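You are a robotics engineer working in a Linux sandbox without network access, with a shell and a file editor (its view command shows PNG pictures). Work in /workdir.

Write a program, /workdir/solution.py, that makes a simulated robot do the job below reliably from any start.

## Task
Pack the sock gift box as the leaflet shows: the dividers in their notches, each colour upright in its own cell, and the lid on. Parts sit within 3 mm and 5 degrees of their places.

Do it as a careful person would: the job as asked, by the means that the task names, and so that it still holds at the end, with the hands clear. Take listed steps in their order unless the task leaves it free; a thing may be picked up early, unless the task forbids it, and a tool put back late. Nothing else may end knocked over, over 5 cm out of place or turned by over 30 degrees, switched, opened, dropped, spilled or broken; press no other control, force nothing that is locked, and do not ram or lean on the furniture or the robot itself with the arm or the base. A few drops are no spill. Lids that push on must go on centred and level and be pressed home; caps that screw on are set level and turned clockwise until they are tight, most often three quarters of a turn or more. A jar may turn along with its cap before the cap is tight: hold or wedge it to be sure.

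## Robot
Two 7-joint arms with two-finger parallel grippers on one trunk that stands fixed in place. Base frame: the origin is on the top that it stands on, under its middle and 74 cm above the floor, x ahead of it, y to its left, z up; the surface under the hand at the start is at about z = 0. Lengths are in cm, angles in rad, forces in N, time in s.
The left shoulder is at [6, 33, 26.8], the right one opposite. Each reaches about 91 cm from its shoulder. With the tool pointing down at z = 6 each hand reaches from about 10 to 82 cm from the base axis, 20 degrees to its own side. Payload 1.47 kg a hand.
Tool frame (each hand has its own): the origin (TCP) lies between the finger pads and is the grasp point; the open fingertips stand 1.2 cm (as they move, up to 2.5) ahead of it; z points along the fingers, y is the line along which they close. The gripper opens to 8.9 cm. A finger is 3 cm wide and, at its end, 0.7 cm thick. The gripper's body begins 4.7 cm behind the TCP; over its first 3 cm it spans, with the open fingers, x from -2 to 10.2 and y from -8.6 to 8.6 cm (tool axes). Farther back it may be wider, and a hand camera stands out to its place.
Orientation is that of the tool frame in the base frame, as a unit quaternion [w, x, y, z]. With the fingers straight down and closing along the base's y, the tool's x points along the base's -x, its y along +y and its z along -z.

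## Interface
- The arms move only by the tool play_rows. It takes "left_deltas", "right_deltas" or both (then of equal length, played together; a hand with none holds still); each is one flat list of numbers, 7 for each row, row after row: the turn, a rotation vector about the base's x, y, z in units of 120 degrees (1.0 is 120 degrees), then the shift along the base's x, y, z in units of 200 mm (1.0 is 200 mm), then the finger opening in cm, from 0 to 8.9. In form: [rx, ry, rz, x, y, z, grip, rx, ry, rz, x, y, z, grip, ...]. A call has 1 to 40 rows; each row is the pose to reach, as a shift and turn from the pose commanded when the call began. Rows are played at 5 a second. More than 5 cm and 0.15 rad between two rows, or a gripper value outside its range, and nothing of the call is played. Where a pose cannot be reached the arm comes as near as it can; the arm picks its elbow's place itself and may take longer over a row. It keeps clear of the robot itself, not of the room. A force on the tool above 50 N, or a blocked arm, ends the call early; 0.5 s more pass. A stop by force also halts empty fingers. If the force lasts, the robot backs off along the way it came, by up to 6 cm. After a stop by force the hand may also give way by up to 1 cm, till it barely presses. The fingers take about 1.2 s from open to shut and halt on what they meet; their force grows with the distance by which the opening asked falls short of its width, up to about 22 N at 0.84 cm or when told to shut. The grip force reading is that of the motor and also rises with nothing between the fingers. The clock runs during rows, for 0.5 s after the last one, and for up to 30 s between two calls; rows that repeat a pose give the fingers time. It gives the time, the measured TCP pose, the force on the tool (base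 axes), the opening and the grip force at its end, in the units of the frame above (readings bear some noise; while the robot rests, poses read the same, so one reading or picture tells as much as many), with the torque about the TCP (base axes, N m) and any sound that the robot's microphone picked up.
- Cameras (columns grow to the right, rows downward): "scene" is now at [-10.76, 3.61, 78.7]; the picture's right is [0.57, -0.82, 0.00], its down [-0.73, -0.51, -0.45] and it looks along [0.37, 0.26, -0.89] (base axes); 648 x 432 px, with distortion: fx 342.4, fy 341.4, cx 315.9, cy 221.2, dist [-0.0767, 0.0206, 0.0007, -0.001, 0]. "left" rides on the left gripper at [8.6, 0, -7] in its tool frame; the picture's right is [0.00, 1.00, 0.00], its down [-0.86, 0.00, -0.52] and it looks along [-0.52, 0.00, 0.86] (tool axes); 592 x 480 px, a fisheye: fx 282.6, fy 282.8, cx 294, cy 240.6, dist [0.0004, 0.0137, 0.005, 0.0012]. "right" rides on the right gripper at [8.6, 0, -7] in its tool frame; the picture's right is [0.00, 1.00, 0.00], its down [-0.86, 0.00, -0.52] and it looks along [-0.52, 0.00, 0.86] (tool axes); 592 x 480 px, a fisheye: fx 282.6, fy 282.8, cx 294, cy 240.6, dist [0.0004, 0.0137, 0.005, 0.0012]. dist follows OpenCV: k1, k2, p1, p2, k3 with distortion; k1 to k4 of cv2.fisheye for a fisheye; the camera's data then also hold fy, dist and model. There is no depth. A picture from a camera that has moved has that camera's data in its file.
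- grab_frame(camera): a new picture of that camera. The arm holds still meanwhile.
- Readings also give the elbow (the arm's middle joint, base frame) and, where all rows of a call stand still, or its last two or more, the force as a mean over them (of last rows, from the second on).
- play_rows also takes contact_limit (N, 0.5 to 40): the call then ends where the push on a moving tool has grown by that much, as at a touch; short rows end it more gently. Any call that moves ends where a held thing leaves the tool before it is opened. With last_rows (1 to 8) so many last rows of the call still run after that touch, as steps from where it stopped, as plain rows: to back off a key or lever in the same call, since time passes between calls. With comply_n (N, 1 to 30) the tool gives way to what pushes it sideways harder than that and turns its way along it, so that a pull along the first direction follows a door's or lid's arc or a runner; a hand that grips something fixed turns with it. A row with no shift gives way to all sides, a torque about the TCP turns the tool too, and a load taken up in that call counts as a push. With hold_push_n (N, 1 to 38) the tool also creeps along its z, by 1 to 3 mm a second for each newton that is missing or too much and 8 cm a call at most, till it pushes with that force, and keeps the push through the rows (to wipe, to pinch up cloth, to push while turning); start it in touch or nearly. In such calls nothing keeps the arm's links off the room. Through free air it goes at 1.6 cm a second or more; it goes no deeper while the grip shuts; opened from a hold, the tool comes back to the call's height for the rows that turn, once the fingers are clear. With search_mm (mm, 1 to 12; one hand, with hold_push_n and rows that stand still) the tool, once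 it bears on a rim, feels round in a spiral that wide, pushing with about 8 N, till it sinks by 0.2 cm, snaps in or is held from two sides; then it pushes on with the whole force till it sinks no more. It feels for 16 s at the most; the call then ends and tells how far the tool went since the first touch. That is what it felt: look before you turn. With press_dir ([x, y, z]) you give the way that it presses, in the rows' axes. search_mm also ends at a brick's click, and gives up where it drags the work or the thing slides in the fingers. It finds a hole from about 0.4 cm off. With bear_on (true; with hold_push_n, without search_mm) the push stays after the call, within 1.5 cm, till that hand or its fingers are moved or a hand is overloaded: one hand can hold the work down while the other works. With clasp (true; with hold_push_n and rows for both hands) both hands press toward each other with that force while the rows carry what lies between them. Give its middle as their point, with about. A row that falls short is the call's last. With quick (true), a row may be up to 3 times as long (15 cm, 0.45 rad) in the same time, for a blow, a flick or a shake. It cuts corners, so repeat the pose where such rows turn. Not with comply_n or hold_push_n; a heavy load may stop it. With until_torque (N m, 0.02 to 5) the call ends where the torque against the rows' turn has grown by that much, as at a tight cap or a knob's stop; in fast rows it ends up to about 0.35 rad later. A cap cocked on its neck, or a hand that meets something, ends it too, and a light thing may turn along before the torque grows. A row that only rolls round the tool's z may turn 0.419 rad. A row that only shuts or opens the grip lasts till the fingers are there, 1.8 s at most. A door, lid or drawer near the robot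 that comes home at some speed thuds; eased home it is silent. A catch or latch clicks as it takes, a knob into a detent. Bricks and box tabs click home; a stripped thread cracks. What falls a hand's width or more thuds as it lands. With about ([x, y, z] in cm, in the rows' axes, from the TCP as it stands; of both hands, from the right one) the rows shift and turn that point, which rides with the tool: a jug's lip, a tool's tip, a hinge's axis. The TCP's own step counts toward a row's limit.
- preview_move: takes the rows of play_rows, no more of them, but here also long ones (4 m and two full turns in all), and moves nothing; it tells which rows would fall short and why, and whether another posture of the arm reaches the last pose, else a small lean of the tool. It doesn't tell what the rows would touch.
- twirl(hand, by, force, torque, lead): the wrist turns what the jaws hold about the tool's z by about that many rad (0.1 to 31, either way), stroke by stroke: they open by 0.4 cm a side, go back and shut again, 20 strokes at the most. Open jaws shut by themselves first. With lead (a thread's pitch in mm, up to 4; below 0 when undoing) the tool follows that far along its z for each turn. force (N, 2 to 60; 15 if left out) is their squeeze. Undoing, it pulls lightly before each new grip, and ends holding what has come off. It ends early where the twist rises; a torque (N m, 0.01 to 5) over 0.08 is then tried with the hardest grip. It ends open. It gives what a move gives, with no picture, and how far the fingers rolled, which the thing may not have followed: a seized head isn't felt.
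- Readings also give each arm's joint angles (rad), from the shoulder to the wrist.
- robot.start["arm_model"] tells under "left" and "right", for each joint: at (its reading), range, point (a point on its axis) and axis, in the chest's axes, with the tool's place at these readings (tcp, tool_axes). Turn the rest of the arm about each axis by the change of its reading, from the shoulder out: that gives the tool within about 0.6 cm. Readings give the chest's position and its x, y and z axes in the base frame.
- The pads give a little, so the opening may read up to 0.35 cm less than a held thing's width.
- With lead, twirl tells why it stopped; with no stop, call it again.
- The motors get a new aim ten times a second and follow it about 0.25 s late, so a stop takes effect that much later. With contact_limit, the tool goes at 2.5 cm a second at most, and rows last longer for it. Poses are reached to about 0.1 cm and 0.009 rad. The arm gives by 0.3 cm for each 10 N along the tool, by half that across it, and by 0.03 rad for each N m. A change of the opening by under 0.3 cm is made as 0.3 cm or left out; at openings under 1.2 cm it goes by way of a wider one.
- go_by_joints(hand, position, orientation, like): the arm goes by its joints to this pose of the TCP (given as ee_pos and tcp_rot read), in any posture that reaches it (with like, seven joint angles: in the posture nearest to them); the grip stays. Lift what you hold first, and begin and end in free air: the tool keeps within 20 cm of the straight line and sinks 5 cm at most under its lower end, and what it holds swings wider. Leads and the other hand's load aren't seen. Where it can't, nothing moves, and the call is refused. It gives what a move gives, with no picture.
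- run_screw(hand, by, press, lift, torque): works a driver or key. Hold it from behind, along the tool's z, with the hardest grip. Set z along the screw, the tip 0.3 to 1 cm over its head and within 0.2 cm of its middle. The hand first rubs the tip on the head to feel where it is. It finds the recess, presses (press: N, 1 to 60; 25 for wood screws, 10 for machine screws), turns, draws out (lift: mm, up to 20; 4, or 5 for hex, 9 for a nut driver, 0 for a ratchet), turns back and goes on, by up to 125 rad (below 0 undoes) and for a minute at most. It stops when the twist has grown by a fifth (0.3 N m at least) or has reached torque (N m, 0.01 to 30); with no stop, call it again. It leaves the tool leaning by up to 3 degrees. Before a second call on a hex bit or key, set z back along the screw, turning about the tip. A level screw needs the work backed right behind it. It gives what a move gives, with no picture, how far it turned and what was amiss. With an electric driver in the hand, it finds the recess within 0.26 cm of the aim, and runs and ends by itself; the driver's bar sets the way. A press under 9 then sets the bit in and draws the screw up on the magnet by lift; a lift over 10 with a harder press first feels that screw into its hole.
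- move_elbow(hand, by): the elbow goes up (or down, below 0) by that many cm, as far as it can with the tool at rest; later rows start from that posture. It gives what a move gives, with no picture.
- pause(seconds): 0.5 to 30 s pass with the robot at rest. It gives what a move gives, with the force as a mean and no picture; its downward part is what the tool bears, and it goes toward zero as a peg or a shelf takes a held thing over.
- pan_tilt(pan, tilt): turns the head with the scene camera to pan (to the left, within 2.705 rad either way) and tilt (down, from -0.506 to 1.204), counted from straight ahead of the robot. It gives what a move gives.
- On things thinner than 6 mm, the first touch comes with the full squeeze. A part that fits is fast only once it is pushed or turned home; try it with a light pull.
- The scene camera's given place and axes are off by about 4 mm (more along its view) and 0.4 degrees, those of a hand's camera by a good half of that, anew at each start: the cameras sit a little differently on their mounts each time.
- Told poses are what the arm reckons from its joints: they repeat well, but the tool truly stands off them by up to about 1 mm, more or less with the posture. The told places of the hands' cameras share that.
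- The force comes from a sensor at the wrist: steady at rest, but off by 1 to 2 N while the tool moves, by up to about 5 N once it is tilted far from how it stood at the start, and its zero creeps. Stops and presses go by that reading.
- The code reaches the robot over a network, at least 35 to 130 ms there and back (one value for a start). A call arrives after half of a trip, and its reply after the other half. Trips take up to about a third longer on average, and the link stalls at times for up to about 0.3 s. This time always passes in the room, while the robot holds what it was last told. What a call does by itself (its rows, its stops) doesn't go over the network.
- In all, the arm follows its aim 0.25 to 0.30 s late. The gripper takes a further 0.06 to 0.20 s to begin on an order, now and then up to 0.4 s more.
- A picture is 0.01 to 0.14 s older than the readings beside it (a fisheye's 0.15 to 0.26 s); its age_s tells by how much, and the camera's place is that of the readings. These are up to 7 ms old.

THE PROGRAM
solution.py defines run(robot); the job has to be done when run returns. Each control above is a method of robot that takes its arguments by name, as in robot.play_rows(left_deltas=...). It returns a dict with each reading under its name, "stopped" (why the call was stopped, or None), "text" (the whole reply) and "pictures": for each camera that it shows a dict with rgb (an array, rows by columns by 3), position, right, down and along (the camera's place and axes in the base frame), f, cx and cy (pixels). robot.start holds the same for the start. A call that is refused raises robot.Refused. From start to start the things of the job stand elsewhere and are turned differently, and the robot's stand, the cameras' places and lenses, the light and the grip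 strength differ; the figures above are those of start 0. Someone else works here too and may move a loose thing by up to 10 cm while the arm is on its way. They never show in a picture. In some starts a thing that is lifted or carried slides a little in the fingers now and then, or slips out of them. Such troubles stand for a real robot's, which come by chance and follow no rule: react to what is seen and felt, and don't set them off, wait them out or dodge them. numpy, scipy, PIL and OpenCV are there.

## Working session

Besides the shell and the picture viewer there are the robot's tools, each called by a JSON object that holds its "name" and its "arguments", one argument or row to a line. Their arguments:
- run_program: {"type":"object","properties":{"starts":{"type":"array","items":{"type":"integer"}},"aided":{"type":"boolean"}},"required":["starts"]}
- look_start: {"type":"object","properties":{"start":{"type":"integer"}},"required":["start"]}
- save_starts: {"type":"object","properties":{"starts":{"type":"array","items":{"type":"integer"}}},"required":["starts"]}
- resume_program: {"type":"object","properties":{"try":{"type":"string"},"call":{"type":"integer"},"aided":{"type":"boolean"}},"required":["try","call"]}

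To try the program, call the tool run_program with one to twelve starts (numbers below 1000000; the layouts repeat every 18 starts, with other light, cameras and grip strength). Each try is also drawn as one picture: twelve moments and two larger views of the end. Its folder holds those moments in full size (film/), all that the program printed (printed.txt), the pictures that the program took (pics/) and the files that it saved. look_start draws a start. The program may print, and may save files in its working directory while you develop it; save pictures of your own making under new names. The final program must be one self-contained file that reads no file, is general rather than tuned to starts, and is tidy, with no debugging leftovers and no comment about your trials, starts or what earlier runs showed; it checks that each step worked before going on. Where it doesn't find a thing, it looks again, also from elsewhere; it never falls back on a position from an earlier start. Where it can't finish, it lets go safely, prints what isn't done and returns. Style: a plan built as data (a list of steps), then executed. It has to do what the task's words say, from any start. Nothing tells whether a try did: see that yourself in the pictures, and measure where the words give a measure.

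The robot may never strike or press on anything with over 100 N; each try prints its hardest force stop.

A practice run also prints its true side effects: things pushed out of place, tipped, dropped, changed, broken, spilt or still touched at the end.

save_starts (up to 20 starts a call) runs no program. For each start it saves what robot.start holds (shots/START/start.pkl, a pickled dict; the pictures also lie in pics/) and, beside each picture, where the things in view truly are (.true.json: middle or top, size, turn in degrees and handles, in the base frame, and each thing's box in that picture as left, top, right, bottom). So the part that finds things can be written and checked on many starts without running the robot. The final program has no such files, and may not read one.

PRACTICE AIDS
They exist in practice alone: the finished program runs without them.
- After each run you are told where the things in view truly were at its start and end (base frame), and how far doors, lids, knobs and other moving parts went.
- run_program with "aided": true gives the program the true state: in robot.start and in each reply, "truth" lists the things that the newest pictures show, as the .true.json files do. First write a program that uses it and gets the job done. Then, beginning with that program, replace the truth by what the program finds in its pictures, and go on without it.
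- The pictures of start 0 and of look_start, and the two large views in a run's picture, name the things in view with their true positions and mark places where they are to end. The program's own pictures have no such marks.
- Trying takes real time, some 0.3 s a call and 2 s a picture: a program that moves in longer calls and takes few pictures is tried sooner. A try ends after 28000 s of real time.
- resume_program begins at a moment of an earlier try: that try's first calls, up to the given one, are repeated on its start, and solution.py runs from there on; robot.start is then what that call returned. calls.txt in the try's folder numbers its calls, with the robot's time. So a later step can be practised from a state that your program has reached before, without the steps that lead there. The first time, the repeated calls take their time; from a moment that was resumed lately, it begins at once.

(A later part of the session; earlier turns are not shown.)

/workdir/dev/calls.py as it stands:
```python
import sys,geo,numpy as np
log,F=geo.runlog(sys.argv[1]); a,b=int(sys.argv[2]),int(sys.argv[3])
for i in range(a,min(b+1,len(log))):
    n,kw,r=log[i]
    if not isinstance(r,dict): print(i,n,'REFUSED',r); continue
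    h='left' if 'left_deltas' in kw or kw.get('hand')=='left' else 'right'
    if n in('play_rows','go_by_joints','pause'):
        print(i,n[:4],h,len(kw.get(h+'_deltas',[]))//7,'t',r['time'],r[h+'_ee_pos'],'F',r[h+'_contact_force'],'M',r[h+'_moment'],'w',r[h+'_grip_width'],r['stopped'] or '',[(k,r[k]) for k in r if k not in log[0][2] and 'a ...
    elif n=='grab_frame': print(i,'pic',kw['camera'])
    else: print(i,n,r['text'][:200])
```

{"name": "run_program", "arguments": {
  "starts": [20,54,56,57,58,53,38,39,40,41,42,44],
  "aided": true
}}

```text
start 20: the program ran to its end; ended at 770 s after 450 calls; force stops 0; side effects: none; picture: runs/027_start20/film.png
truly, at the start (base frame, cm): sock box middle [22.9, 26.6, 2.2], turned -79.0 degrees; long divider middle [37.7, 56.5, 3.1], turned -90.0 degrees; short divider middle [27.5, 56.5, 3.1], turned -90.0 degrees; short divider middle [30.9, 56.5, 3.1], turned -90.0 degrees; short divider middle [34.3, 56.5, 3.1], turned -90.0 degrees; red sock roll middle [39.7, -10.8, 3.1], turned -105.0 degrees; orange sock roll middle [25.5, -13.0, 3.1], turned -80.0 degrees; yellow sock roll middle [40.3, -2.3, 3.1], turned 14.0 degrees; green sock roll middle [16.9, 8.9, 3.1], turned 74.0 degrees; white sock roll middle [30.4, 7.5, 3.1], turned 98.0 degrees; blue sock roll middle [38.8, 6.5, 3.1], turned 161.0 degrees; pink sock roll middle [11.8, -1.3, 3.1], turned -153.0 degrees; purple sock roll middle [23.6, -4.4, 3.1], turned -151.0 degrees; sock box lid middle [42.3, 26.2, 3.2], turned -93.0 degrees; leaflet middle [62.4, 25.0, 13.3], turned -90.0 degrees; slotted block middle [32.6, 56.5, 1.2], turned -90.0 degrees
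truly, at the end (base frame, cm): sock box middle [24.2, 27.5, 2.2], turned -79.0 degrees; long divider middle [24.3, 27.5, 2.3], turned 101.0 degrees; short divider middle [24.3, 27.5, 2.3], turned -169.0 degrees; short divider middle [23.1, 33.2, 2.3], turned 11.0 degrees; short divider middle [25.3, 21.8, 2.3], turned -169.0 degrees; red sock roll middle [39.7, -10.8, 3.1], turned -105.0 degrees; orange sock roll middle [25.5, -13.0, 3.1], turned -80.0 degrees; yellow sock roll middle [40.3, -2.3, 3.1], turned 14.0 degrees; green sock roll middle [16.9, 8.9, 3.1], turned 74.0 degrees; white sock roll middle [30.4, 7.5, 3.1], turned 98.0 degrees; blue sock roll middle [38.8, 6.5, 3.1], turned 161.0 degrees; pink sock roll middle [11.8, -1.3, 3.1], turned -153.0 degrees; purple sock roll middle [23.6, -4.4, 3.1], turned -151.0 degrees; sock box lid middle [42.3, 26.2, 3.2], turned -93.0 degrees; slotted block middle [33.0, 56.4, 1.2], turned -90.0 degrees; taped stock carton middle [58.0, -26.0, 6.5], turned -88.0 degrees
cpu 32

start 54: the program ran to its end; ended at 400 s after 227 calls; force stops 0; side effects: none; picture: runs/027_start54/film.png
truly, at the start (base frame, cm): sock box middle [24.7, 30.0, 2.2], turned -92.0 degrees; long divider middle [22.4, 62.0, 3.1], turned -57.0 degrees; short divider middle [13.9, 56.4, 3.1], turned -57.0 degrees; short divider middle [16.7, 58.3, 3.1], turned -57.0 degrees; short divider middle [19.6, 60.1, 3.1], turned -57.0 degrees; red sock roll middle [33.8, -7.6, 3.1], turned -63.0 degrees; orange sock roll middle [18.1, -6.3, 3.1], turned -25.0 degrees; yellow sock roll middle [38.0, 1.1, 3.1], turned 19.0 degrees; green sock roll middle [11.6, 21.7, 3.1], turned 77.0 degrees; white sock roll middle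 [26.2, 11.9, 3.1], turned 93.0 degrees; blue sock roll middle [39.0, 12.3, 3.1], turned 144.0 degrees; pink sock roll middle [16.8, 4.1, 3.1], turned 166.0 degrees; purple sock roll middle [25.2, 3.9, 3.1], turned -109.0 degrees; sock box lid middle [40.7, 31.1, 3.2], turned -89.0 degrees; leaflet middle [61.7, 34.1, 13.3], turned -87.0 degrees; taped stock carton middle [58.0, -21.0, 6.5], turned -88.0 degrees
truly, at the end (base frame, cm): sock box middle [24.7, 29.5, 2.2], turned -92.0 degrees; long divider middle [24.8, 29.5, 2.3], turned -92.0 degrees; short divider middle [13.9, 56.4, 3.1], turned -57.0 degrees; short divider middle [16.7, 58.3, 3.1], turned -57.0 degrees; short divider middle [30.0, 32.6, 4.2], turned -147.0 degrees; red sock roll middle [33.8, -7.6, 3.1], turned -63.0 degrees; orange sock roll middle [18.1, -6.3, 3.1], turned -25.0 degrees; yellow sock roll middle [38.0, 1.1, 3.1], turned 19.0 degrees; green sock roll middle [11.6, 21.7, 3.1], turned 77.0 degrees; white sock roll middle [26.2, 11.9, 3.1], turned 93.0 degrees; blue sock roll middle [39.0, 12.3, 3.1], turned 144.0 degrees; pink sock roll middle [16.8, 4.1, 3.1], turned 166.0 degrees; purple sock roll middle [25.2, 3.9, 3.1], turned -109.0 degrees; sock box lid middle [40.7, 31.1, 3.2], turned -89.0 degrees; slotted block middle [18.1, 59.2, 1.2], turned -57.0 degrees; taped stock carton middle [58.0, -21.0, 6.5], turned -88.0 degrees
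FAILED
cpu 26

start 56: the program ran to its end; ended at 581 s after 290 calls; force stops 0; side effects: none; picture: runs/027_start56/film.png
truly, at the start (base frame, cm): sock box middle [22.9, 26.6, 2.2], turned -79.0 degrees; long divider middle [37.7, 56.5, 3.1], turned -90.0 degrees; short divider middle [27.5, 56.5, 3.1], turned -90.0 degrees; short divider middle [30.9, 56.5, 3.1], turned -90.0 degrees; short divider middle [34.3, 56.5, 3.1], turned -90.0 degrees; red sock roll middle [39.7, -10.8, 3.1], turned -105.0 degrees; orange sock roll middle [25.5, -13.0, 3.1], turned -80.0 degrees; yellow sock roll middle [40.3, -2.3, 3.1], turned 14.0 degrees; green sock roll middle [16.9, 8.9, 3.1], turned 74.0 degrees; white sock roll middle [30.4, 7.5, 3.1], turned 98.0 degrees; blue sock roll middle [38.8, 6.5, 3.1], turned 161.0 degrees; pink sock roll middle [11.8, -1.3, 3.1], turned -153.0 degrees; purple sock roll middle [23.6, -4.4, 3.1], turned -151.0 degrees; sock box lid middle [42.3, 26.2, 3.2], turned -93.0 degrees; slotted block middle [32.6, 56.5, 1.2], turned -90.0 degrees; gift box middle [60.0, 76.0, 14.0], turned -82.0 degrees
truly, at the end (base frame, cm): sock box middle [23.8, 26.2, 2.2], turned -79.0 degrees; long divider middle [23.9, 26.2, 2.3], turned -79.0 degrees; short divider middle [22.8, 32.0, 2.3], turned -169.0 degrees; short divider middle [25.0, 20.5, 2.3], turned -169.0 degrees; short divider middle [23.9, 26.2, 2.3], turned -169.0 degrees; red sock roll middle [39.7, -10.8, 3.1], turned -105.0 degrees; orange sock roll middle [25.5, -13.0, 3.1], turned -80.0 degrees; yellow sock roll middle [40.3, -2.3, 3.1], turned 14.0 degrees; green sock roll middle [16.9, 8.9, 3.1], turned 74.0 degrees; white sock roll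 middle [30.4, 7.5, 3.1], turned 98.0 degrees; blue sock roll middle [38.8, 6.5, 3.1], turned 161.0 degrees; pink sock roll middle [11.8, -1.3, 3.1], turned -153.0 degrees; purple sock roll middle [23.6, -4.4, 3.1], turned -151.0 degrees; sock box lid middle [42.3, 26.2, 3.2], turned -93.0 degrees; slotted block middle [32.5, 56.5, 1.2], turned -91.0 degrees; taped stock carton middle [58.0, -26.0, 6.5], turned -88.0 degrees
cpu 22

start 57: the program ran to its end; ended at 1315 s after 626 calls; force stops 0; side effects: none; picture: runs/027_start57/film.png
truly, at the start (base frame, cm): sock box middle [23.2, 15.5, 2.2], turned -95.0 degrees; long divider middle [35.5, 44.6, 3.1], turned -92.0 degrees; short divider middle [25.3, 44.9, 3.1], turned -92.0 degrees; short divider middle [28.7, 44.8, 3.1], turned -92.0 degrees; short divider middle [32.1, 44.7, 3.1], turned -92.0 degrees; red sock roll middle [37.0, -20.8, 3.1], turned -75.0 degrees; orange sock roll middle [9.0, -8.1, 3.1], turned -51.0 degrees; yellow sock roll middle [40.1, -12.5, 3.1], turned 22.0 degrees; green sock roll middle [21.1, -2.5, 3.1], turned 43.0 degrees; white sock roll middle [29.9, -1.4, 3.1], turned 96.0 degrees; blue sock roll middle [42.1, -1.3, 3.1], turned 170.0 degrees; pink sock roll middle [21.3, -12.9, 3.1], turned 169.0 degrees; purple sock roll middle [30.0, -12.8, 3.1], turned -115.0 degrees; sock box lid middle [40.4, 17.7, 3.2], turned -91.0 degrees; leaflet middle [60.6, 12.4, 13.3], turned -90.0 degrees; slotted block middle [30.4, 44.7, 1.2], turned -92.0 degrees
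truly, at the end (base frame, cm): sock box middle [22.2, 15.2, 2.2], turned -94.0 degrees; long divider middle [22.3, 15.2, 2.3], turned 86.0 degrees; short divider middle [25.2, 44.9, 3.1], turned -92.0 degrees; short divider middle [21.8, 9.4, 2.3], turned 176.0 degrees; short divider middle [35.0, 32.8, 4.6], turned -65.0 degrees; red sock roll middle [37.0, -20.8, 3.1], turned -75.0 degrees; orange sock roll middle [9.0, -8.1, 3.1], turned -51.0 degrees; yellow sock roll middle [40.1, -12.5, 3.1], turned 22.0 degrees; green sock roll middle [21.1, -2.5, 3.1], turned 43.0 degrees; white sock roll middle [29.9, -1.4, 3.1], turned 96.0 degrees; blue sock roll middle [42.1, -1.3, 3.1], turned 170.0 degrees; pink sock roll middle [21.3, -12.9, 3.1], turned 169.0 degrees; purple sock roll middle [30.0, -12.8, 3.1], turned -115.0 degrees; sock box lid middle [40.5, 17.6, 3.2], turned -91.0 degrees; taped stock carton middle [58.0, -36.0, 6.5], turned -88.0 degrees; slotted block middle [30.3, 44.8, 1.2], turned -92.0 degrees
FAILED
cpu 45

start 58: the program ran to its end; ended at 575 s after 274 calls; force stops 0; side effects: none; picture: runs/027_start58/film.png
truly, at the start (base frame, cm): sock box middle [25.5, 20.0, 2.2], turned -90.0 degrees; long divider middle [23.4, 45.3, 3.1], turned -72.0 degrees; short divider middle [13.7, 42.2, 3.1], turned -72.0 degrees; short divider middle [17.0, 43.2, 3.1], turned -72.0 degrees; short divider middle [20.2, 44.3, 3.1], turned -72.0 degrees; red sock roll middle [30.4, -15.7, 3.1], turned -75.0 degrees; orange sock roll middle [21.1, -14.2, 3.1], turned -61.0 degrees; yellow sock roll middle [45.9, -3.4, 3.1], turned -8.0 degrees; green sock roll middle [11.8, 1.7, 3.1], turned 17.0 degrees; white sock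 roll middle [26.4, 2.1, 3.1], turned 125.0 degrees; blue sock roll middle [44.6, 8.3, 3.1], turned 142.0 degrees; pink sock roll middle [21.8, -5.9, 3.1], turned -171.0 degrees; purple sock roll middle [35.1, -8.0, 3.1], turned -114.0 degrees; sock box lid middle [42.2, 27.2, 3.2], turned -97.0 degrees; leaflet middle [62.6, 16.7, 13.3], turned -90.0 degrees; slotted block middle [18.6, 43.7, 1.2], turned -72.0 degrees
truly, at the end (base frame, cm): sock box middle [24.7, 19.4, 2.2], turned -91.0 degrees; long divider middle [24.8, 19.4, 2.3], turned -91.0 degrees; short divider middle [24.7, 13.6, 2.3], turned 180.0 degrees; short divider middle [24.8, 25.3, 2.3], turned 179.0 degrees; short divider middle [24.8, 19.4, 2.3], turned 179.0 degrees; red sock roll middle [30.4, -15.7, 3.1], turned -75.0 degrees; orange sock roll middle [21.1, -14.2, 3.1], turned -61.0 degrees; yellow sock roll middle [45.9, -3.4, 3.1], turned -8.0 degrees; green sock roll middle [11.8, 1.7, 3.1], turned 17.0 degrees; white sock roll middle [26.4, 2.1, 3.1], turned 125.0 degrees; blue sock roll middle [44.6, 8.3, 3.1], turned 142.0 degrees; pink sock roll middle [21.8, -5.9, 3.1], turned -171.0 degrees; purple sock roll middle [35.1, -8.0, 3.1], turned -114.0 degrees; sock box lid middle [42.2, 27.2, 3.2], turned -97.0 degrees; slotted block middle [18.5, 43.7, 1.2], turned -72.0 degrees; taped stock carton middle [58.0, -31.0, 6.5], turned -88.0 degrees
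cpu 19

start 53: the program ran to its end; ended at 746 s after 357 calls; force stops 0; side effects: none; picture: runs/027_start53/film.png
truly, at the start (base frame, cm): sock box middle [27.1, 18.9, 2.2], turned -89.0 degrees; long divider middle [35.8, 47.5, 3.1], turned -64.0 degrees; short divider middle [26.6, 42.9, 3.1], turned -64.0 degrees; short divider middle [29.7, 44.5, 3.1], turned -64.0 degrees; short divider middle [32.7, 46.0, 3.1], turned -64.0 degrees; red sock roll middle [30.3, -14.7, 3.1], turned -80.0 degrees; orange sock roll middle [13.0, -5.6, 3.1], turned -32.0 degrees; yellow sock roll middle [39.6, -7.0, 3.1], turned 3.0 degrees; green sock roll middle [16.0, 8.7, 3.1], turned 74.0 degrees; white sock roll middle [25.3, 1.6, 3.1], turned 84.0 degrees; blue sock roll middle [41.0, 0.5, 3.1], turned 174.0 degrees; pink sock roll middle [21.6, -9.0, 3.1], turned -172.0 degrees; purple sock roll middle [29.8, -7.0, 3.1], turned -118.0 degrees; sock box lid middle [42.5, 22.0, 3.2], turned -90.0 degrees; leaflet middle [60.7, 16.9, 13.3], turned -92.0 degrees; slotted block middle [31.2, 45.2, 1.2], turned -64.0 degrees
truly, at the end (base frame, cm): sock box middle [26.0, 18.7, 2.2], turned -89.0 degrees; long divider middle [26.0, 18.7, 2.3], turned -89.0 degrees; short divider middle [25.9, 24.5, 2.3], turned -179.0 degrees; short divider middle [26.2, 12.9, 2.3], turned -178.0 degrees; short divider middle [26.0, 18.6, 2.3], turned -179.0 degrees; red sock roll middle [30.3, -14.7, 3.1], turned -80.0 degrees; orange sock roll middle [13.0, -5.6, 3.1], turned -32.0 degrees; yellow sock roll middle [39.6, -7.0, 3.1], turned 3.0 degrees; green sock roll middle [16.0, 8.7, 3.1], turned 74.0 degrees; white sock roll middle [25.3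, 1.6, 3.1], turned 84.0 degrees; blue sock roll middle [41.0, 0.5, 3.1], turned 174.0 degrees; pink sock roll middle [21.6, -9.0, 3.1], turned -172.0 degrees; purple sock roll middle [29.8, -7.0, 3.1], turned -118.0 degrees; sock box lid middle [42.5, 22.0, 3.2], turned -90.0 degrees; taped stock carton middle [58.0, -31.0, 6.5], turned -88.0 degrees; slotted block middle [31.1, 45.2, 1.2], turned -63.0 degrees
cpu 27

start 38: the program ran to its end; ended at 714 s after 451 calls; force stops 0; side effects: none; picture: runs/027_start38/film.png
truly, at the start (base frame, cm): sock box middle [22.9, 26.6, 2.2], turned -79.0 degrees; long divider middle [37.7, 56.5, 3.1], turned -90.0 degrees; short divider middle [27.5, 56.5, 3.1], turned -90.0 degrees; short divider middle [30.9, 56.5, 3.1], turned -90.0 degrees; short divider middle [34.3, 56.5, 3.1], turned -90.0 degrees; red sock roll middle [39.7, -10.8, 3.1], turned -105.0 degrees; orange sock roll middle [25.5, -13.0, 3.1], turned -80.0 degrees; yellow sock roll middle [40.3, -2.3, 3.1], turned 14.0 degrees; green sock roll middle [16.9, 8.9, 3.1], turned 74.0 degrees; white sock roll middle [30.4, 7.5, 3.1], turned 98.0 degrees; blue sock roll middle [38.8, 6.5, 3.1], turned 161.0 degrees; pink sock roll middle [11.8, -1.3, 3.1], turned -153.0 degrees; purple sock roll middle [23.6, -4.4, 3.1], turned -151.0 degrees; sock box lid middle [42.3, 26.2, 3.2], turned -93.0 degrees; slotted block middle [32.6, 56.5, 1.2], turned -90.0 degrees; leaflet middle [62.4, 25.0, 13.3], turned -90.0 degrees
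truly, at the end (base frame, cm): sock box middle [23.9, 27.3, 2.2], turned -79.0 degrees; long divider middle [23.9, 27.3, 2.3], turned 101.0 degrees; short divider middle [27.4, 56.5, 3.1], turned -89.0 degrees; short divider middle [25.1, 21.7, 2.3], turned -169.0 degrees; short divider middle [24.0, 27.3, 2.3], turned 11.0 degrees; red sock roll middle [39.7, -10.8, 3.1], turned -105.0 degrees; orange sock roll middle [25.5, -13.0, 3.1], turned -80.0 degrees; yellow sock roll middle [40.3, -2.3, 3.1], turned 14.0 degrees; green sock roll middle [16.9, 8.9, 3.1], turned 74.0 degrees; white sock roll middle [30.4, 7.5, 3.1], turned 98.0 degrees; blue sock roll middle [38.8, 6.5, 3.1], turned 161.0 degrees; pink sock roll middle [11.8, -1.3, 3.1], turned -153.0 degrees; purple sock roll middle [23.6, -4.4, 3.1], turned -151.0 degrees; sock box lid middle [42.3, 26.2, 3.2], turned -93.0 degrees; slotted block middle [32.5, 56.5, 1.2], turned -89.0 degrees; taped stock carton middle [58.0, -26.0, 6.5], turned -88.0 degrees
FAILED
cpu 43

start 39: the program ran to its end; ended at 706 s after 339 calls; force stops 0; side effects: none; picture: runs/027_start39/film.png
truly, at the start (base frame, cm): sock box middle [23.2, 15.5, 2.2], turned -95.0 degrees; long divider middle [35.4, 44.6, 3.1], turned -92.0 degrees; short divider middle [25.2, 44.9, 3.1], turned -92.0 degrees; short divider middle [28.6, 44.8, 3.1], turned -92.0 degrees; short divider middle [32.0, 44.7, 3.1], turned -92.0 degrees; red sock roll middle [37.0, -20.8, 3.1], turned -75.0 degrees; orange sock roll middle [9.0, -8.1, 3.1], turned -51.0 degrees; yellow sock roll middle [40.1, -12.4, 3.1], turned 22.0 degrees; green sock roll middle [21.1, -2.5, 3.1], turned 43.0 degrees; white sock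 roll middle [29.9, -1.4, 3.1], turned 96.0 degrees; blue sock roll middle [42.1, -1.3, 3.1], turned 170.0 degrees; pink sock roll middle [21.4, -12.9, 3.1], turned 169.0 degrees; purple sock roll middle [30.0, -12.8, 3.1], turned -115.0 degrees; sock box lid middle [40.4, 17.7, 3.2], turned -91.0 degrees; slotted block middle [30.3, 44.7, 1.2], turned -92.0 degrees; leaflet middle [60.6, 12.4, 13.3], turned -90.0 degrees
truly, at the end (base frame, cm): sock box middle [24.1, 15.7, 2.2], turned -96.0 degrees; long divider middle [22.7, 15.0, 2.6], turned -95.0 degrees; short divider middle [25.3, 44.9, 3.1], turned -91.0 degrees; short divider middle [27.9, 15.2, 3.5], turned 174.0 degrees; short divider middle [32.1, 44.7, 3.1], turned -91.0 degrees; red sock roll middle [37.0, -20.8, 3.1], turned -75.0 degrees; orange sock roll middle [9.0, -8.1, 3.1], turned -51.0 degrees; yellow sock roll middle [40.1, -12.4, 3.1], turned 22.0 degrees; green sock roll middle [21.1, -2.5, 3.1], turned 43.0 degrees; white sock roll middle [29.9, -1.4, 3.1], turned 96.0 degrees; blue sock roll middle [42.1, -1.3, 3.1], turned 170.0 degrees; pink sock roll middle [21.4, -12.9, 3.1], turned 169.0 degrees; purple sock roll middle [30.0, -12.8, 3.1], turned -115.0 degrees; sock box lid middle [41.0, 17.5, 3.2], turned -91.0 degrees; taped stock carton middle [58.0, -36.0, 6.5], turned -88.0 degrees; slotted block middle [30.4, 44.7, 1.2], turned -91.0 degrees
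FAILED
cpu 33

start 40: the program ran to its end; ended at 577 s after 276 calls; force stops 0; side effects: none; picture: runs/027_start40/film.png
truly, at the start (base frame, cm): sock box middle [25.5, 20.0, 2.2], turned -90.0 degrees; long divider middle [23.4, 45.3, 3.1], turned -72.0 degrees; short divider middle [13.7, 42.2, 3.1], turned -72.0 degrees; short divider middle [17.0, 43.2, 3.1], turned -72.0 degrees; short divider middle [20.2, 44.3, 3.1], turned -72.0 degrees; red sock roll middle [30.4, -15.7, 3.1], turned -75.0 degrees; orange sock roll middle [21.1, -14.2, 3.1], turned -61.0 degrees; yellow sock roll middle [45.9, -3.4, 3.1], turned -8.0 degrees; green sock roll middle [11.8, 1.7, 3.1], turned 17.0 degrees; white sock roll middle [26.4, 2.1, 3.1], turned 125.0 degrees; blue sock roll middle [44.6, 8.3, 3.1], turned 142.0 degrees; pink sock roll middle [21.8, -5.9, 3.1], turned -171.0 degrees; purple sock roll middle [35.1, -8.0, 3.1], turned -114.0 degrees; sock box lid middle [42.2, 27.2, 3.2], turned -97.0 degrees; leaflet middle [62.6, 16.7, 13.3], turned -90.0 degrees; slotted block middle [18.6, 43.7, 1.2], turned -72.0 degrees
truly, at the end (base frame, cm): sock box middle [24.5, 19.7, 2.2], turned -90.0 degrees; long divider middle [24.5, 19.7, 2.3], turned -90.0 degrees; short divider middle [24.6, 25.5, 2.3], turned 180.0 degrees; short divider middle [24.6, 19.6, 2.3], turned 180.0 degrees; short divider middle [24.5, 13.9, 2.3], turned -180.0 degrees; red sock roll middle [30.4, -15.7, 3.1], turned -75.0 degrees; orange sock roll middle [21.1, -14.2, 3.1], turned -61.0 degrees; yellow sock roll middle [45.9, -3.4, 3.1], turned -8.0 degrees; green sock roll middle [11.8, 1.7, 3.1], turned 17.0 degrees; white sock roll middle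 [26.4, 2.1, 3.1], turned 125.0 degrees; blue sock roll middle [44.6, 8.3, 3.1], turned 142.0 degrees; pink sock roll middle [21.8, -5.9, 3.1], turned -171.0 degrees; purple sock roll middle [35.1, -8.0, 3.1], turned -114.0 degrees; sock box lid middle [42.2, 27.2, 3.2], turned -97.0 degrees; slotted block middle [18.4, 43.7, 1.2], turned -72.0 degrees; taped stock carton middle [58.0, -31.0, 6.5], turned -88.0 degrees
cpu 19

start 41: the program ran to its end; ended at 585 s after 297 calls; force stops 0; side effects: none; picture: runs/027_start41/film.png
truly, at the start (base frame, cm): sock box middle [26.6, 31.3, 2.2], turned -91.0 degrees; long divider middle [38.3, 61.4, 3.1], turned -87.0 degrees; short divider middle [28.1, 60.9, 3.1], turned -87.0 degrees; short divider middle [31.5, 61.0, 3.1], turned -87.0 degrees; short divider middle [34.9, 61.2, 3.1], turned -87.0 degrees; red sock roll middle [34.5, -4.4, 3.1], turned -105.0 degrees; orange sock roll middle [24.3, -4.9, 3.1], turned -23.0 degrees; yellow sock roll middle [47.5, 3.9, 3.1], turned -15.0 degrees; green sock roll middle [10.6, 15.4, 3.1], turned 30.0 degrees; white sock roll middle [26.8, 11.7, 3.1], turned 98.0 degrees; blue sock roll middle [40.7, 13.7, 3.1], turned 123.0 degrees; pink sock roll middle [15.9, 3.2, 3.1], turned 155.0 degrees; purple sock roll middle [37.0, 5.3, 3.1], turned -126.0 degrees; sock box lid middle [42.5, 32.0, 3.2], turned -90.0 degrees; slotted block middle [33.2, 61.1, 1.2], turned -87.0 degrees; leaflet middle [61.0, 29.9, 13.3], turned -90.0 degrees
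truly, at the end (base frame, cm): sock box middle [25.6, 31.0, 2.2], turned -91.0 degrees; long divider middle [25.6, 31.0, 2.3], turned -91.0 degrees; short divider middle [25.7, 36.7, 2.3], turned 179.0 degrees; short divider middle [25.5, 25.2, 2.3], turned 180.0 degrees; short divider middle [25.6, 30.9, 2.3], turned -1.0 degrees; red sock roll middle [34.5, -4.4, 3.1], turned -105.0 degrees; orange sock roll middle [24.3, -4.9, 3.1], turned -23.0 degrees; yellow sock roll middle [47.5, 3.9, 3.1], turned -15.0 degrees; green sock roll middle [10.6, 15.4, 3.1], turned 30.0 degrees; white sock roll middle [26.8, 11.7, 3.1], turned 98.0 degrees; blue sock roll middle [40.7, 13.7, 3.1], turned 123.0 degrees; pink sock roll middle [15.9, 3.2, 3.1], turned 155.0 degrees; purple sock roll middle [37.0, 5.3, 3.1], turned -126.0 degrees; sock box lid middle [42.5, 32.0, 3.2], turned -90.0 degrees; slotted block middle [33.4, 61.1, 1.2], turned -87.0 degrees; taped stock carton middle [58.0, -21.0, 6.5], turned -88.0 degrees
cpu 28

start 42: the program ran to its end; ended at 539 s after 275 calls; force stops 0; side effects: none; picture: runs/027_start42/film.png
truly, at the start (base frame, cm): sock box middle [24.2, 20.1, 2.2], turned -80.0 degrees; long divider middle [22.9, 46.3, 3.1], turned -126.0 degrees; short divider middle [14.7, 52.3, 3.1], turned -126.0 degrees; short divider middle [17.4, 50.3, 3.1], turned -126.0 degrees; short divider middle [20.2, 48.3, 3.1], turned -126.0 degrees; red sock roll middle [35.9, -16.5, 3.1], turned -72.0 degrees; orange sock roll middle [27.2, -14.8, 3.1], turned -59.0 degrees; yellow sock roll middle [47.8, -1.6, 3.1], turned 7.0 degrees; green sock roll middle [10.2, 2.8, 3.1], turned 73.0 degrees; white sock roll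 middle [29.5, 2.6, 3.1], turned 95.0 degrees; blue sock roll middle [43.7, 7.8, 3.1], turned 165.0 degrees; pink sock roll middle [11.9, -8.0, 3.1], turned 155.0 degrees; purple sock roll middle [30.0, -5.6, 3.1], turned -105.0 degrees; sock box lid middle [42.3, 25.3, 3.2], turned -90.0 degrees; leaflet middle [61.9, 18.4, 13.3], turned -91.0 degrees; slotted block middle [18.8, 49.3, 1.2], turned -126.0 degrees
truly, at the end (base frame, cm): sock box middle [24.1, 20.3, 2.2], turned -80.0 degrees; long divider middle [24.2, 20.3, 2.3], turned 100.0 degrees; short divider middle [23.2, 26.0, 2.3], turned -170.0 degrees; short divider middle [24.2, 20.3, 2.3], turned -170.0 degrees; short divider middle [25.1, 14.6, 2.3], turned 10.0 degrees; red sock roll middle [35.9, -16.5, 3.1], turned -72.0 degrees; orange sock roll middle [27.2, -14.8, 3.1], turned -59.0 degrees; yellow sock roll middle [47.8, -1.6, 3.1], turned 7.0 degrees; green sock roll middle [10.2, 2.8, 3.1], turned 73.0 degrees; white sock roll middle [29.5, 2.6, 3.1], turned 95.0 degrees; blue sock roll middle [43.7, 7.8, 3.1], turned 165.0 degrees; pink sock roll middle [11.9, -8.0, 3.1], turned 155.0 degrees; purple sock roll middle [30.0, -5.6, 3.1], turned -105.0 degrees; sock box lid middle [42.3, 25.3, 3.2], turned -90.0 degrees; slotted block middle [19.0, 49.1, 1.2], turned -126.0 degrees; taped stock carton middle [58.0, -31.0, 6.5], turned -88.0 degrees
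cpu 18

start 44: the program crashed; ended at 2045 s after 1002 calls; force stops 0; side effects: none; picture: runs/027_start44/film.png
truly, at the start (base frame, cm): sock box middle [25.1, 23.9, 2.2], turned -90.0 degrees; long divider middle [24.5, 52.2, 3.1], turned -111.0 degrees; short divider middle [15.0, 55.8, 3.1], turned -111.0 degrees; short divider middle [18.2, 54.6, 3.1], turned -111.0 degrees; short divider middle [21.3, 53.4, 3.1], turned -111.0 degrees; red sock roll middle [36.5, -10.5, 3.1], turned -94.0 degrees; orange sock roll middle [17.3, -13.4, 3.1], turned -69.0 degrees; yellow sock roll middle [43.8, -1.3, 3.1], turned -4.0 degrees; green sock roll middle [11.9, 10.5, 3.1], turned 69.0 degrees; white sock roll middle [24.5, 6.5, 3.1], turned 94.0 degrees; blue sock roll middle [44.4, 12.5, 3.1], turned 119.0 degrees; pink sock roll middle [32.2, 6.7, 3.1], turned -173.0 degrees; purple sock roll middle [26.7, -4.9, 3.1], turned -97.0 degrees; sock box lid middle [40.9, 31.9, 3.2], turned -87.0 degrees; leaflet middle [60.6, 18.8, 13.3], turned -89.0 degrees; slotted block middle [19.8, 54.0, 1.2], turned -111.0 degrees
truly, at the end (base frame, cm): sock box middle [25.2, 22.9, 2.2], turned -91.0 degrees; long divider middle [29.7, 37.1, 3.6], turned 156.0 degrees; short divider middle [15.0, 55.8, 3.1], turned -111.0 degrees; short divider middle [18.2, 54.6, 3.1], turned -111.0 degrees; short divider middle [21.3, 53.4, 3.1], turned -111.0 degrees; red sock roll middle [36.5, -10.5, 3.1], turned -94.0 degrees; orange sock roll middle [17.3, -13.4, 3.1], turned -69.0 degrees; yellow sock roll middle [43.8, -1.3, 3.1], turned -4.0 degrees; green sock roll middle [11.9, 10.5, 3.1], turned 69.0 degrees; white sock roll middle [24.5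, 6.5, 3.1], turned 94.0 degrees; blue sock roll middle [44.4, 12.5, 3.1], turned 119.0 degrees; pink sock roll middle [32.2, 6.7, 3.1], turned -173.0 degrees; purple sock roll middle [26.7, -4.9, 3.1], turned -97.0 degrees; sock box lid middle [41.5, 30.9, 3.2], turned -87.0 degrees; slotted block middle [19.8, 54.0, 1.2], turned -111.0 degrees; taped stock carton middle [58.0, -26.0, 6.5], turned -88.0 degrees
cpu 150
Traceback (most recent call last):
  File "solution.py", line 1699, in run
    _run(r)
    ~~~~^^^
  File "solution.py", line 1641, in run
    if packer.attempt(*step):
       ~~~~~~~~~~~~~~^^^^^^^
  File "solution.py", line 1623, in attempt
    action(*arguments)
    ~~~~~~^^^^^^^^^^^^
  File "solution.py", line 1734, in _only_dividers
    if isinstance(part, Divider): return _pack(s, part)
                                         ~~~~~^^^^^^^^^
  File "solution.py", line 1569, in pack
    self.locate(part)
    ~~~~~~~~~~~^^^^^^
  File "solution.py", line 1215, in locate
    self.seek(part, part.near)
    ~~~~~~~~~^^^^^^^^^^^^^^^^^
  File "solution.py", line 1196, in seek
    fresh = [view for view in (self.face(site, heading) for heading in headings) if view]
                              ^^^^^^^^^^^^^^^^^^^^^^^^^^^^^^^^^^^^^^^^^^^^^^^^^^
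  File "solution.py", line 1196, in <genexpr>
    fresh = [view for view in (self.face(site, heading) for heading in headings) if view]
                               ~~~~~~~~~^^^^^^^^^^^^^^^
  File "solution.py", line 1186, in face
    if arm.reaches(*arm.over(tool, height)):
       ~~~~~~~~~~~^^^^^^^^^^^^^^^^^^^^^^^^^
  File "solution.py", line 950, in reaches
    reply = self.robot.preview_move(**self.rows(self.path(targets, 25, 0.9)))
  File "solution.py", line 1686, in call
    if len(s._log) > note.limit: raise SystemError('too many calls')
                                 ^^^^^^^^^^^^^^^^^^^^^^^^^^^^^^^^^^^
SystemError: too many calls
```

```bash
cd /workdir; cat dev/n.sh; for s in 54 57 38; do echo "== $s"; sh dev/n.sh 027_start$s 200 "|SLIP" | head -60; done
```

```text
# notable lines of a run's notes
for d in runs/$1*; do echo "== $d"; grep -E "STOP|TROUBLE|MOVED|FAILED|none|None|SEEK|seek|RECHECK|DROP |DRAG|at grip|relay$3" $d/notes.txt | sed 's/divider//; s/truth/T/; s/  */ /g' | cut -c1-${2:-150}; done
== 54
== runs/027_start54
70 DROP short 1 13 [31.13, 31.15, 13.54]
71 SLIP short left [31.13 31.15 13.54]
71 TROUBLE the short slipped from the fingers
92 seek 0.90 9717 [0.87 0.93 0.82]
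92 SEEK short [29.44 34.34 3.64] (([30.02, 32.66, 4.31]), 70) T [([30.0, 32.6, 4.2], -147.0, 73)]
104 seek 0.92 17176 [0.86 0.92 0.8 0.93 0.89]
104 SEEK short [29.43 34.35 3.63] (([30.03, 32.66, 4.27]), 70) T [([30.0, 32.6, 4.2], -147.0, 73)]
106 DRAG [-1. 0.] left 0.0
106 TROUBLE no arm reaches the short and its place
122 seek 0.93 7780 [0.93 0.9 0.89]
122 SEEK short [29.42 34.34 3.66] (([30. , 32.66, 4.33]), 69) T [([30.0, 32.6, 4.2], -147.0, 73)]
133 seek 0.94 22642 [0.93 0.91 0.67 0.92 0.89]
133 SEEK short [29.42 34.34 3.63] (([30.02, 32.66, 4.28]), 70) T [([30.0, 32.6, 4.2], -147.0, 73)]
135 DRAG [-1. 0.] left 0.0
135 TROUBLE no arm reaches the short and its place
151 seek 0.92 7514 [0.93 0.9 0.88]
151 SEEK short [29.43 34.33 3.65] (([30.01, 32.65, 4.32]), 69) T [([30.0, 32.6, 4.2], -147.0, 73)]
162 seek 0.93 21663 [0.93 0.89 0.87 0.93 0.84]
162 SEEK short [29.42 34.33 3.66] (([30. , 32.65, 4.32]), 70) T [([30.0, 32.6, 4.2], -147.0, 73)]
164 DRAG [0. 0.] left 0.0
164 TROUBLE no arm reaches the short and its place
180 seek 0.93 7595 [0.92 0.9 0.9 ]
180 SEEK short [29.44 34.35 3.62] (([30.02, 32.67, 4.28]), 70) T [([30.0, 32.6, 4.2], -147.0, 73)]
191 seek 0.93 21881 [0.92 0.9 0.9 0.93 0.83]
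191 SEEK short [29.44 34.36 3.63] (([30.02, 32.67, 4.29]), 70) T [([30.0, 32.6, 4.2], -147.0, 73)]
193 DRAG [-1. 0.] left 0.0
193 TROUBLE no arm reaches the short and its place
209 seek 0.93 7518 [0.94 0.91 0.89]
209 SEEK short [29.4 34.33 3.64] (([29.99, 32.65, 4.31]), 69) T [([30.0, 32.6, 4.2], -147.0, 73)]
220 seek 0.94 21939 [0.94 0.91 0.58 0.93 0.89]
220 SEEK short [29.43 34.33 3.57] (([30.03, 32.65, 4.22]), 70) T [([30.0, 32.6, 4.2], -147.0, 73)]
222 DRAG [0. 0.] left 0.0
222 TROUBLE no arm reaches the short and its place
222 FAILED _only_s ['short divider']
== 57
== runs/027_start57
42 DROP long 1 6 [30.82, 24.28, 13.58]
43 SLIP long left [30.82 24.28 13.58]
43 TROUBLE the long slipped from the fingers
62 seek 0.98 20716 [0.96 0.96 0.96]
62 SEEK long [34.5 29.46 4.33] (([32.63, 29.8 , 4.33]), 90) T [([32.6, 29.8, 4.3], -100.0, 97)]
77 seek 0.99 52931 [0.97 0.95 0.96 0.97 0.98 0.99]
77 SEEK long [34.49 29.47 4.3 ] (([32.62, 29.81, 4.3 ]), 90) T [([32.6, 29.8, 4.3], -100.0, 97)]
80 long left cost 1.7 relay
97 TROUBLE the grip on the long was 0.56 cm wide
153 DROP short 1 6 [35.15, 24.4, 13.56]
154 SLIP short left [35.15 24.4 13.56]
154 TROUBLE the short slipped from the fingers
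174 seek 0.89 14152 [0.93 0.86 0.86]
174 SEEK short [32.47 33.28 2.57] (([34.2 , 34.07, 2.57]), 90) T [([25.3, 44.9, 3.1], -92.0, 0), ([28.6, 44.8, 3.1], -92.0, 0), ([34.3, 33.9, 2.7], -66.0, 100)]
186 seek 0.95 20382 [0.95 0.93 0.5 0.93 0.95]
186 SEEK short [32.46 33.26 2.55] (([34.19, 34.04, 2.55]), 90) T [([25.3, 44.9, 3.1], -92.0, 0), ([28.6, 44.8, 3.1], -92.0, 0), ([34.3, 33.9, 2.7], -66.0, 100)]
233 seek 0.87 13730 [0.92 0.86 0.77]
233 SEEK short [32.5 33.19 2.58] (([34.22, 33.98, 2.58]), 90) T [([25.2, 44.9, 3.1], -92.0, 0), ([34.3, 33.9, 2.7], -65.0, 100)]
245 seek 0.96 20663 [0.94 0.93 0.38 0.95 0.95]
245 SEEK short [32.47 33.2 2.61] (([34.2 , 33.99, 2.61]), 90) T [([25.2, 44.9, 3.1], -92.0, 0), ([34.3, 33.9, 2.7], -65.0, 100)]
248 short left cost 0.7 relay
265 TROUBLE the grip on the short was 1.2 cm wide
280 TROUBLE the grip on the short was 1.2 cm wide
283 SLIP short left [32.78 26.82 22.58]
283 TROUBLE the short slipped from the fingers
308 seek 0.80 4277 [0.76 0.77 0.74]
308 SEEK short [34.67 33.1 2.61] (([34.29, 33.88, 4.3 ]), 27) T [([25.2, 44.9, 3.1], -92.0, 0), ([34.3, 33.8, 4.3], -65.0, 153)]
318 seek 0.82 19580 [0.78 0.78 0.45 0.76 0.81]
318 SEEK short [34.64 33.08 2.6 ] (([34.27, 33.87, 4.29]), 27) T [([25.2, 44.9, 3.1], -92.0, 0), ([34.3, 33.8, 4.3], -65.0, 153)]
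341 STOPPED 1.80 (0, 0) 4
342 STOPPED 1.80 (0, 0) 7
351 STOPPED 1.82 (0.1, 0.1) 4
352 STOPPED 1.82 (0.1, 0.1) 7
362 STOPPED 1.82 (-0.1, -0.1) 4
363 STOPPED 1.81 (-0.1, -0.1) 7
372 STOPPED 1.86 (0.1, -0.1) 4
373 STOPPED 1.86 (0.1, -0.1) 7
385 STOPPED 1.84 (-0.1, 0.1) 4
386 STOPPED 1.83 (-0.1, 0.1) 7
386 TROUBLE the short does not go in
415 seek 0.61 10736 [0.83 0.61 0.26]
415 SEEK short [34.81 32.85 2.69] (([34.46, 33.66, 4.37]), 28) T [([25.2, 44.9, 3.1], -92.0, 0), ([34.5, 33.6, 4.4], -65.0, 152)]
425 seek 0.82 20479 [ 0.81 0.74 -0.54 0.79 0.81]
425 SEEK short [34.84 32.86 2.67] (([34.47, 33.67, 4.36]), 28) T [([25.2, 44.9, 3.1], -92.0, 0), ([34.5, 33.6, 4.4], -65.0, 152)]
452 STOPPED 1.81 (0, 0) 4
453 STOPPED 1.80 (0, 0) 7
462 STOPPED 1.80 (0.1, 0.1) 4
463 STOPPED 1.79 (0.1, 0.1) 7
472 STOPPED 1.77 (-0.1, -0.1) 4
473 STOPPED 1.77 (-0.1, -0.1) 7
483 STOPPED 2.11 (0.1, -0.1) 4
484 STOPPED 2.09 (0.1, -0.1) 7
496 STOPPED 1.82 (-0.1, 0.1) 4
497 STOPPED 1.81 (-0.1, 0.1) 7
497 TROUBLE the short does not go in
526 seek 0.49 11050 [0.59 0.69 0.06]
526 SEEK short [35.09 32.31 17.13] None T [([25.2, 44.9, 3.1], -92.0, 0), ([34.6, 33.4, 4.4], -65.0, 151)]
536 seek 0.82 21820 [ 0.81 0.74 -0.54 0.77 0.8 ]
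536 SEEK short [34.97 32.62 2.74] (([34.59, 33.45, 4.41]), 29) T [([25.2, 44.9, 3.1], -92.0, 0), ([34.6, 33.4, 4.4], -65.0, 151)]
== 38
== runs/027_start38
43 DROP long 0 6 [37.58, 54.64, 13.19]
44 SLIP long left [37.58 54.64 13.19]
44 TROUBLE the long slipped from the fingers
62 seek 0.98 47558 [0.98 0.97]
62 SEEK long [44.05 56.62 0.26] (([42.15, 56.64, 0.26]), 90) T [([42.3, 56.5, 0.2], -91.0, 90)]
68 seek 0.96 9364 [0.99 0.98 0.95 0.9 ]
68 SEEK long [44.08 56.62 0.21] (([42.18, 56.64, 0.21]), 90) T [([42.3, 56.5, 0.2], -91.0, 90)]
71 long left cost 3.7 relay
71 DRAG [ 1. -4.] left 6.138006
82 seek 0.95 49246 [0.99 0.91]
82 SEEK long [44.5 54.94 0.19] (([42.6 , 54.91, 0.19]), 90) T [([42.7, 54.8, 0.2], -89.0, 90)]
88 seek 0.95 7474 [0.99 0.9 0.97 0.9 ]
88 SEEK long [44.51 54.96 0.17] (([42.61, 54.93, 0.17]), 90) T [([42.7, 54.8, 0.2], -89.0, 90)]
91 long left cost 3.6 relay
91 DRAG [ 1. -2.] left 1.0920252
102 seek 0.97 50314 [0.99 0.93]
102 SEEK long [44.71 54.33 0.18] (([42.81, 54.25, 0.18]), 90) T [([42.9, 54.1, 0.2], -88.0, 90)]
108 seek 0.96 8450 [0.99 0.93 0.98 0.91]
108 SEEK long [44.71 54.35 0.2 ] (([42.81, 54.27, 0.2 ]), 90) T [([42.9, 54.1, 0.2], -88.0, 90)]
111 long left cost 2.7 relay
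111 DRAG [ 2. -2.] left 0.32205623
122 seek 0.98 39689 [0.99 0.95]
122 SEEK long [45.25 53.78 0.23] (([43.36, 53.58, 0.23]), 90) T [([43.4, 53.4, 0.2], -84.0, 90)]
128 seek 0.96 9255 [0.99 0.95 0.99 0.9 ]
128 SEEK long [45.23 53.78 0.22] (([43.34, 53.58, 0.22]), 90) T [([43.4, 53.4, 0.2], -84.0, 90)]
131 long left cost 2.1 relay
246 TROUBLE no arm reaches the short and its place
264 seek 0.91 4139 [0.93 0.79]
264 SEEK short [27.26 56.6 1.15] (([27.26, 56.59, 3.05]), 0) T [([27.4, 56.5, 3.1], -89.0, 0)]
280 seek 0.89 335 [0.9 0.77 0.89 0.79]
280 SEEK short [27.25 56.59 1.19] (([27.25, 56.59, 3.09]), 0) T [([27.4, 56.5, 3.1], -89.0, 0)]
286 TROUBLE no arm reaches the short and its place
304 seek 0.89 4171 [0.86 0.84]
304 SEEK short [27.26 56.6 1.13] (([27.26, 56.59, 3.03]), 0) T [([27.4, 56.5, 3.1], -89.0, 0)]
320 seek 0.86 354 [0.85 0.83 0.86 0.71]
320 SEEK short [27.25 56.6 1.16] (([27.25, 56.6 , 3.06]), 0) T [([27.4, 56.5, 3.1], -89.0, 0)]
326 TROUBLE no arm reaches the short and its place
344 seek 0.91 4083 [0.93 0.79]
344 SEEK short [27.26 56.61 1.14] (([27.26, 56.6 , 3.04]), 0) T [([27.4, 56.5, 3.1], -89.0, 0)]
360 seek 0.89 363 [0.91 0.79 0.86 0.8 ]
360 SEEK short [27.26 56.59 1.15] (([27.26, 56.59, 3.05]), 0) T [([27.4, 56.5, 3.1], -89.0, 0)]
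366 TROUBLE no arm reaches the short and its place
384 seek 0.90 4172 [0.91 0.8 ]
384 SEEK short [27.24 56.6 1.19] (([27.24, 56.6 , 3.09]), 0) T [([27.4, 56.5, 3.1], -89.0, 0)]
400 seek 0.89 365 [0.89 0.8 0.86 0.8 ]
400 SEEK short [27.26 56.61 1.2 ] (([27.26, 56.61, 3.1 ]), 0) T [([27.4, 56.5, 3.1], -89.0, 0)]
406 TROUBLE no arm reaches the short and its place
424 seek 0.91 4111 [0.92 0.8 ]
424 SEEK short [27.25 56.59 1.16] (([27.25, 56.59, 3.06]), 0) T [([27.4, 56.5, 3.1], -89.0, 0)]
440 seek 0.86 360 [0.86 0.8 0.85 0.76]
440 SEEK short [27.25 56.56 1.19] (([27.25, 56.56, 3.09]), 0) T [([27.4, 56.5, 3.1], -89.0, 0)]
446 TROUBLE no arm reaches the short and its place
446 FAILED _only_s ['short divider']
```

```bash
cd /workdir && grep -v "^[0-9]* *top" runs/027_start38/notes.txt | sed -n '/^131 /,/^264 /p' | cut -c1-160; python dev/calls.py 27_38 238 247 | cut -c1-260; cat dev/off.py
```

```text
131 long divider left cost 2.1 relay
162     support 0.72
162   in hand [ 0.07 -0.03  0.  ] -0.1 err [0.   0.02 0.01] tilt 0 vs 0.2
169   DRAW [1.5 0.5]
175     support 0.92
175   check (([0.  , 0.02, 0.05]), 'err [-0.07  0.04  0.05] tilt 0 vs 0.1')
181 short divider left cost 0.0 
194     support 0.74
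194   in hand [ 0.07  0.06 -0.07] -0.3 err [ 0.02  0.11 -0.  ] tilt 0 vs 0.3
206     support 0.75
206   check (([0.  , 0.03, 0.13]), 'err [-0.03  0.06  0.13] tilt 0 vs 0.3')
213 short divider left cost 0.6 
226     support 0.76
226   in hand [-0.05  0.06 -0.02] -0.2 err [-0.08  0.13  0.07] tilt 0 vs 0.5
233   DRAW [0.5 0. ]
239     support 0.69
239   check (([ 0.  , -0.06,  0.11]), 'err [-0.14  0.13  0.11] tilt 0 vs 0.2')
246 TROUBLE no arm reaches the short divider and its place
264     seek 0.91 4139 [0.93 0.79]
238 pic left
239 pic right
240 play left 20 t 519.3 [11.25, 62.58, 21.99] F [0.6, -0.3, -0.4] M [0.06, 0.09, -0.01] w 1.96  
241 go_b left 0 t 520.6 [11.21, 62.57, 22.01] F [0.4, -0.1, -0.4] M [0.01, 0.07, 0.0] w 1.96  
242 play right 22 t 525.6 [36.88, -41.26, 28.02] F [0.7, -0.1, -0.3] M [0.01, 0.13, -0.01] w 0.0  
243 preview_move every row is in reach
244 preview_move left hand would fall short: row 7, 8, 9, 10, 11, 12, 13, 14 (row 7: joint 5, 7 at its end (1 is at the shoulder); short by 1.5 cm and 0.646 rad; another posture of the arm reaches the last pose)
245 preview_move every row is in reach
246 preview_move left hand would fall short: row 8, 9 (row 8: the arm would meet the robot's body; short by 2.2 cm and 0.0 rad; another posture of the arm reaches the last pose)
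247 paus right 0 t 528.2 [36.89, -41.26, 28.02] F [0.8, 0.0, -0.3] M [0.0, 0.14, -0.01] w 0.0  
# offline packer at a recorded seek
exec(open('dev/tseek.py').read().split("if __name__")[0])
class Fake:
    Refused=Exception
    def __init__(s,st): s.start=st
    def preview_move(s,**k): return dict(text='')
def packer_at(pat,ii):
    for d,R,s,idx,t in cases(pat):
        if s['i']!=ii: continue
        part=mk(s['name']); part.seat=flat(0,0,FLOOR) if 'long' in s['name'] else flat(PITCH,0,FLOOR,np.pi/2)
        p=Packer(Fake(R.log[0][2]),[part]); p.box.pose=s['box']; p.others=lambda part:s['others']
        p.backdrop=(cv2.imread(R.dir+'/backdrop.png',0)[::-1,::-1].astype(float)-128)/20; p.backdrop[p.backdrop>6]=20
        V=[R.view(i) for i in idx]
        part.pose=part.seek(V,s['site'],p.backdrop>2,s['others'])
        return p,part,R,V
```

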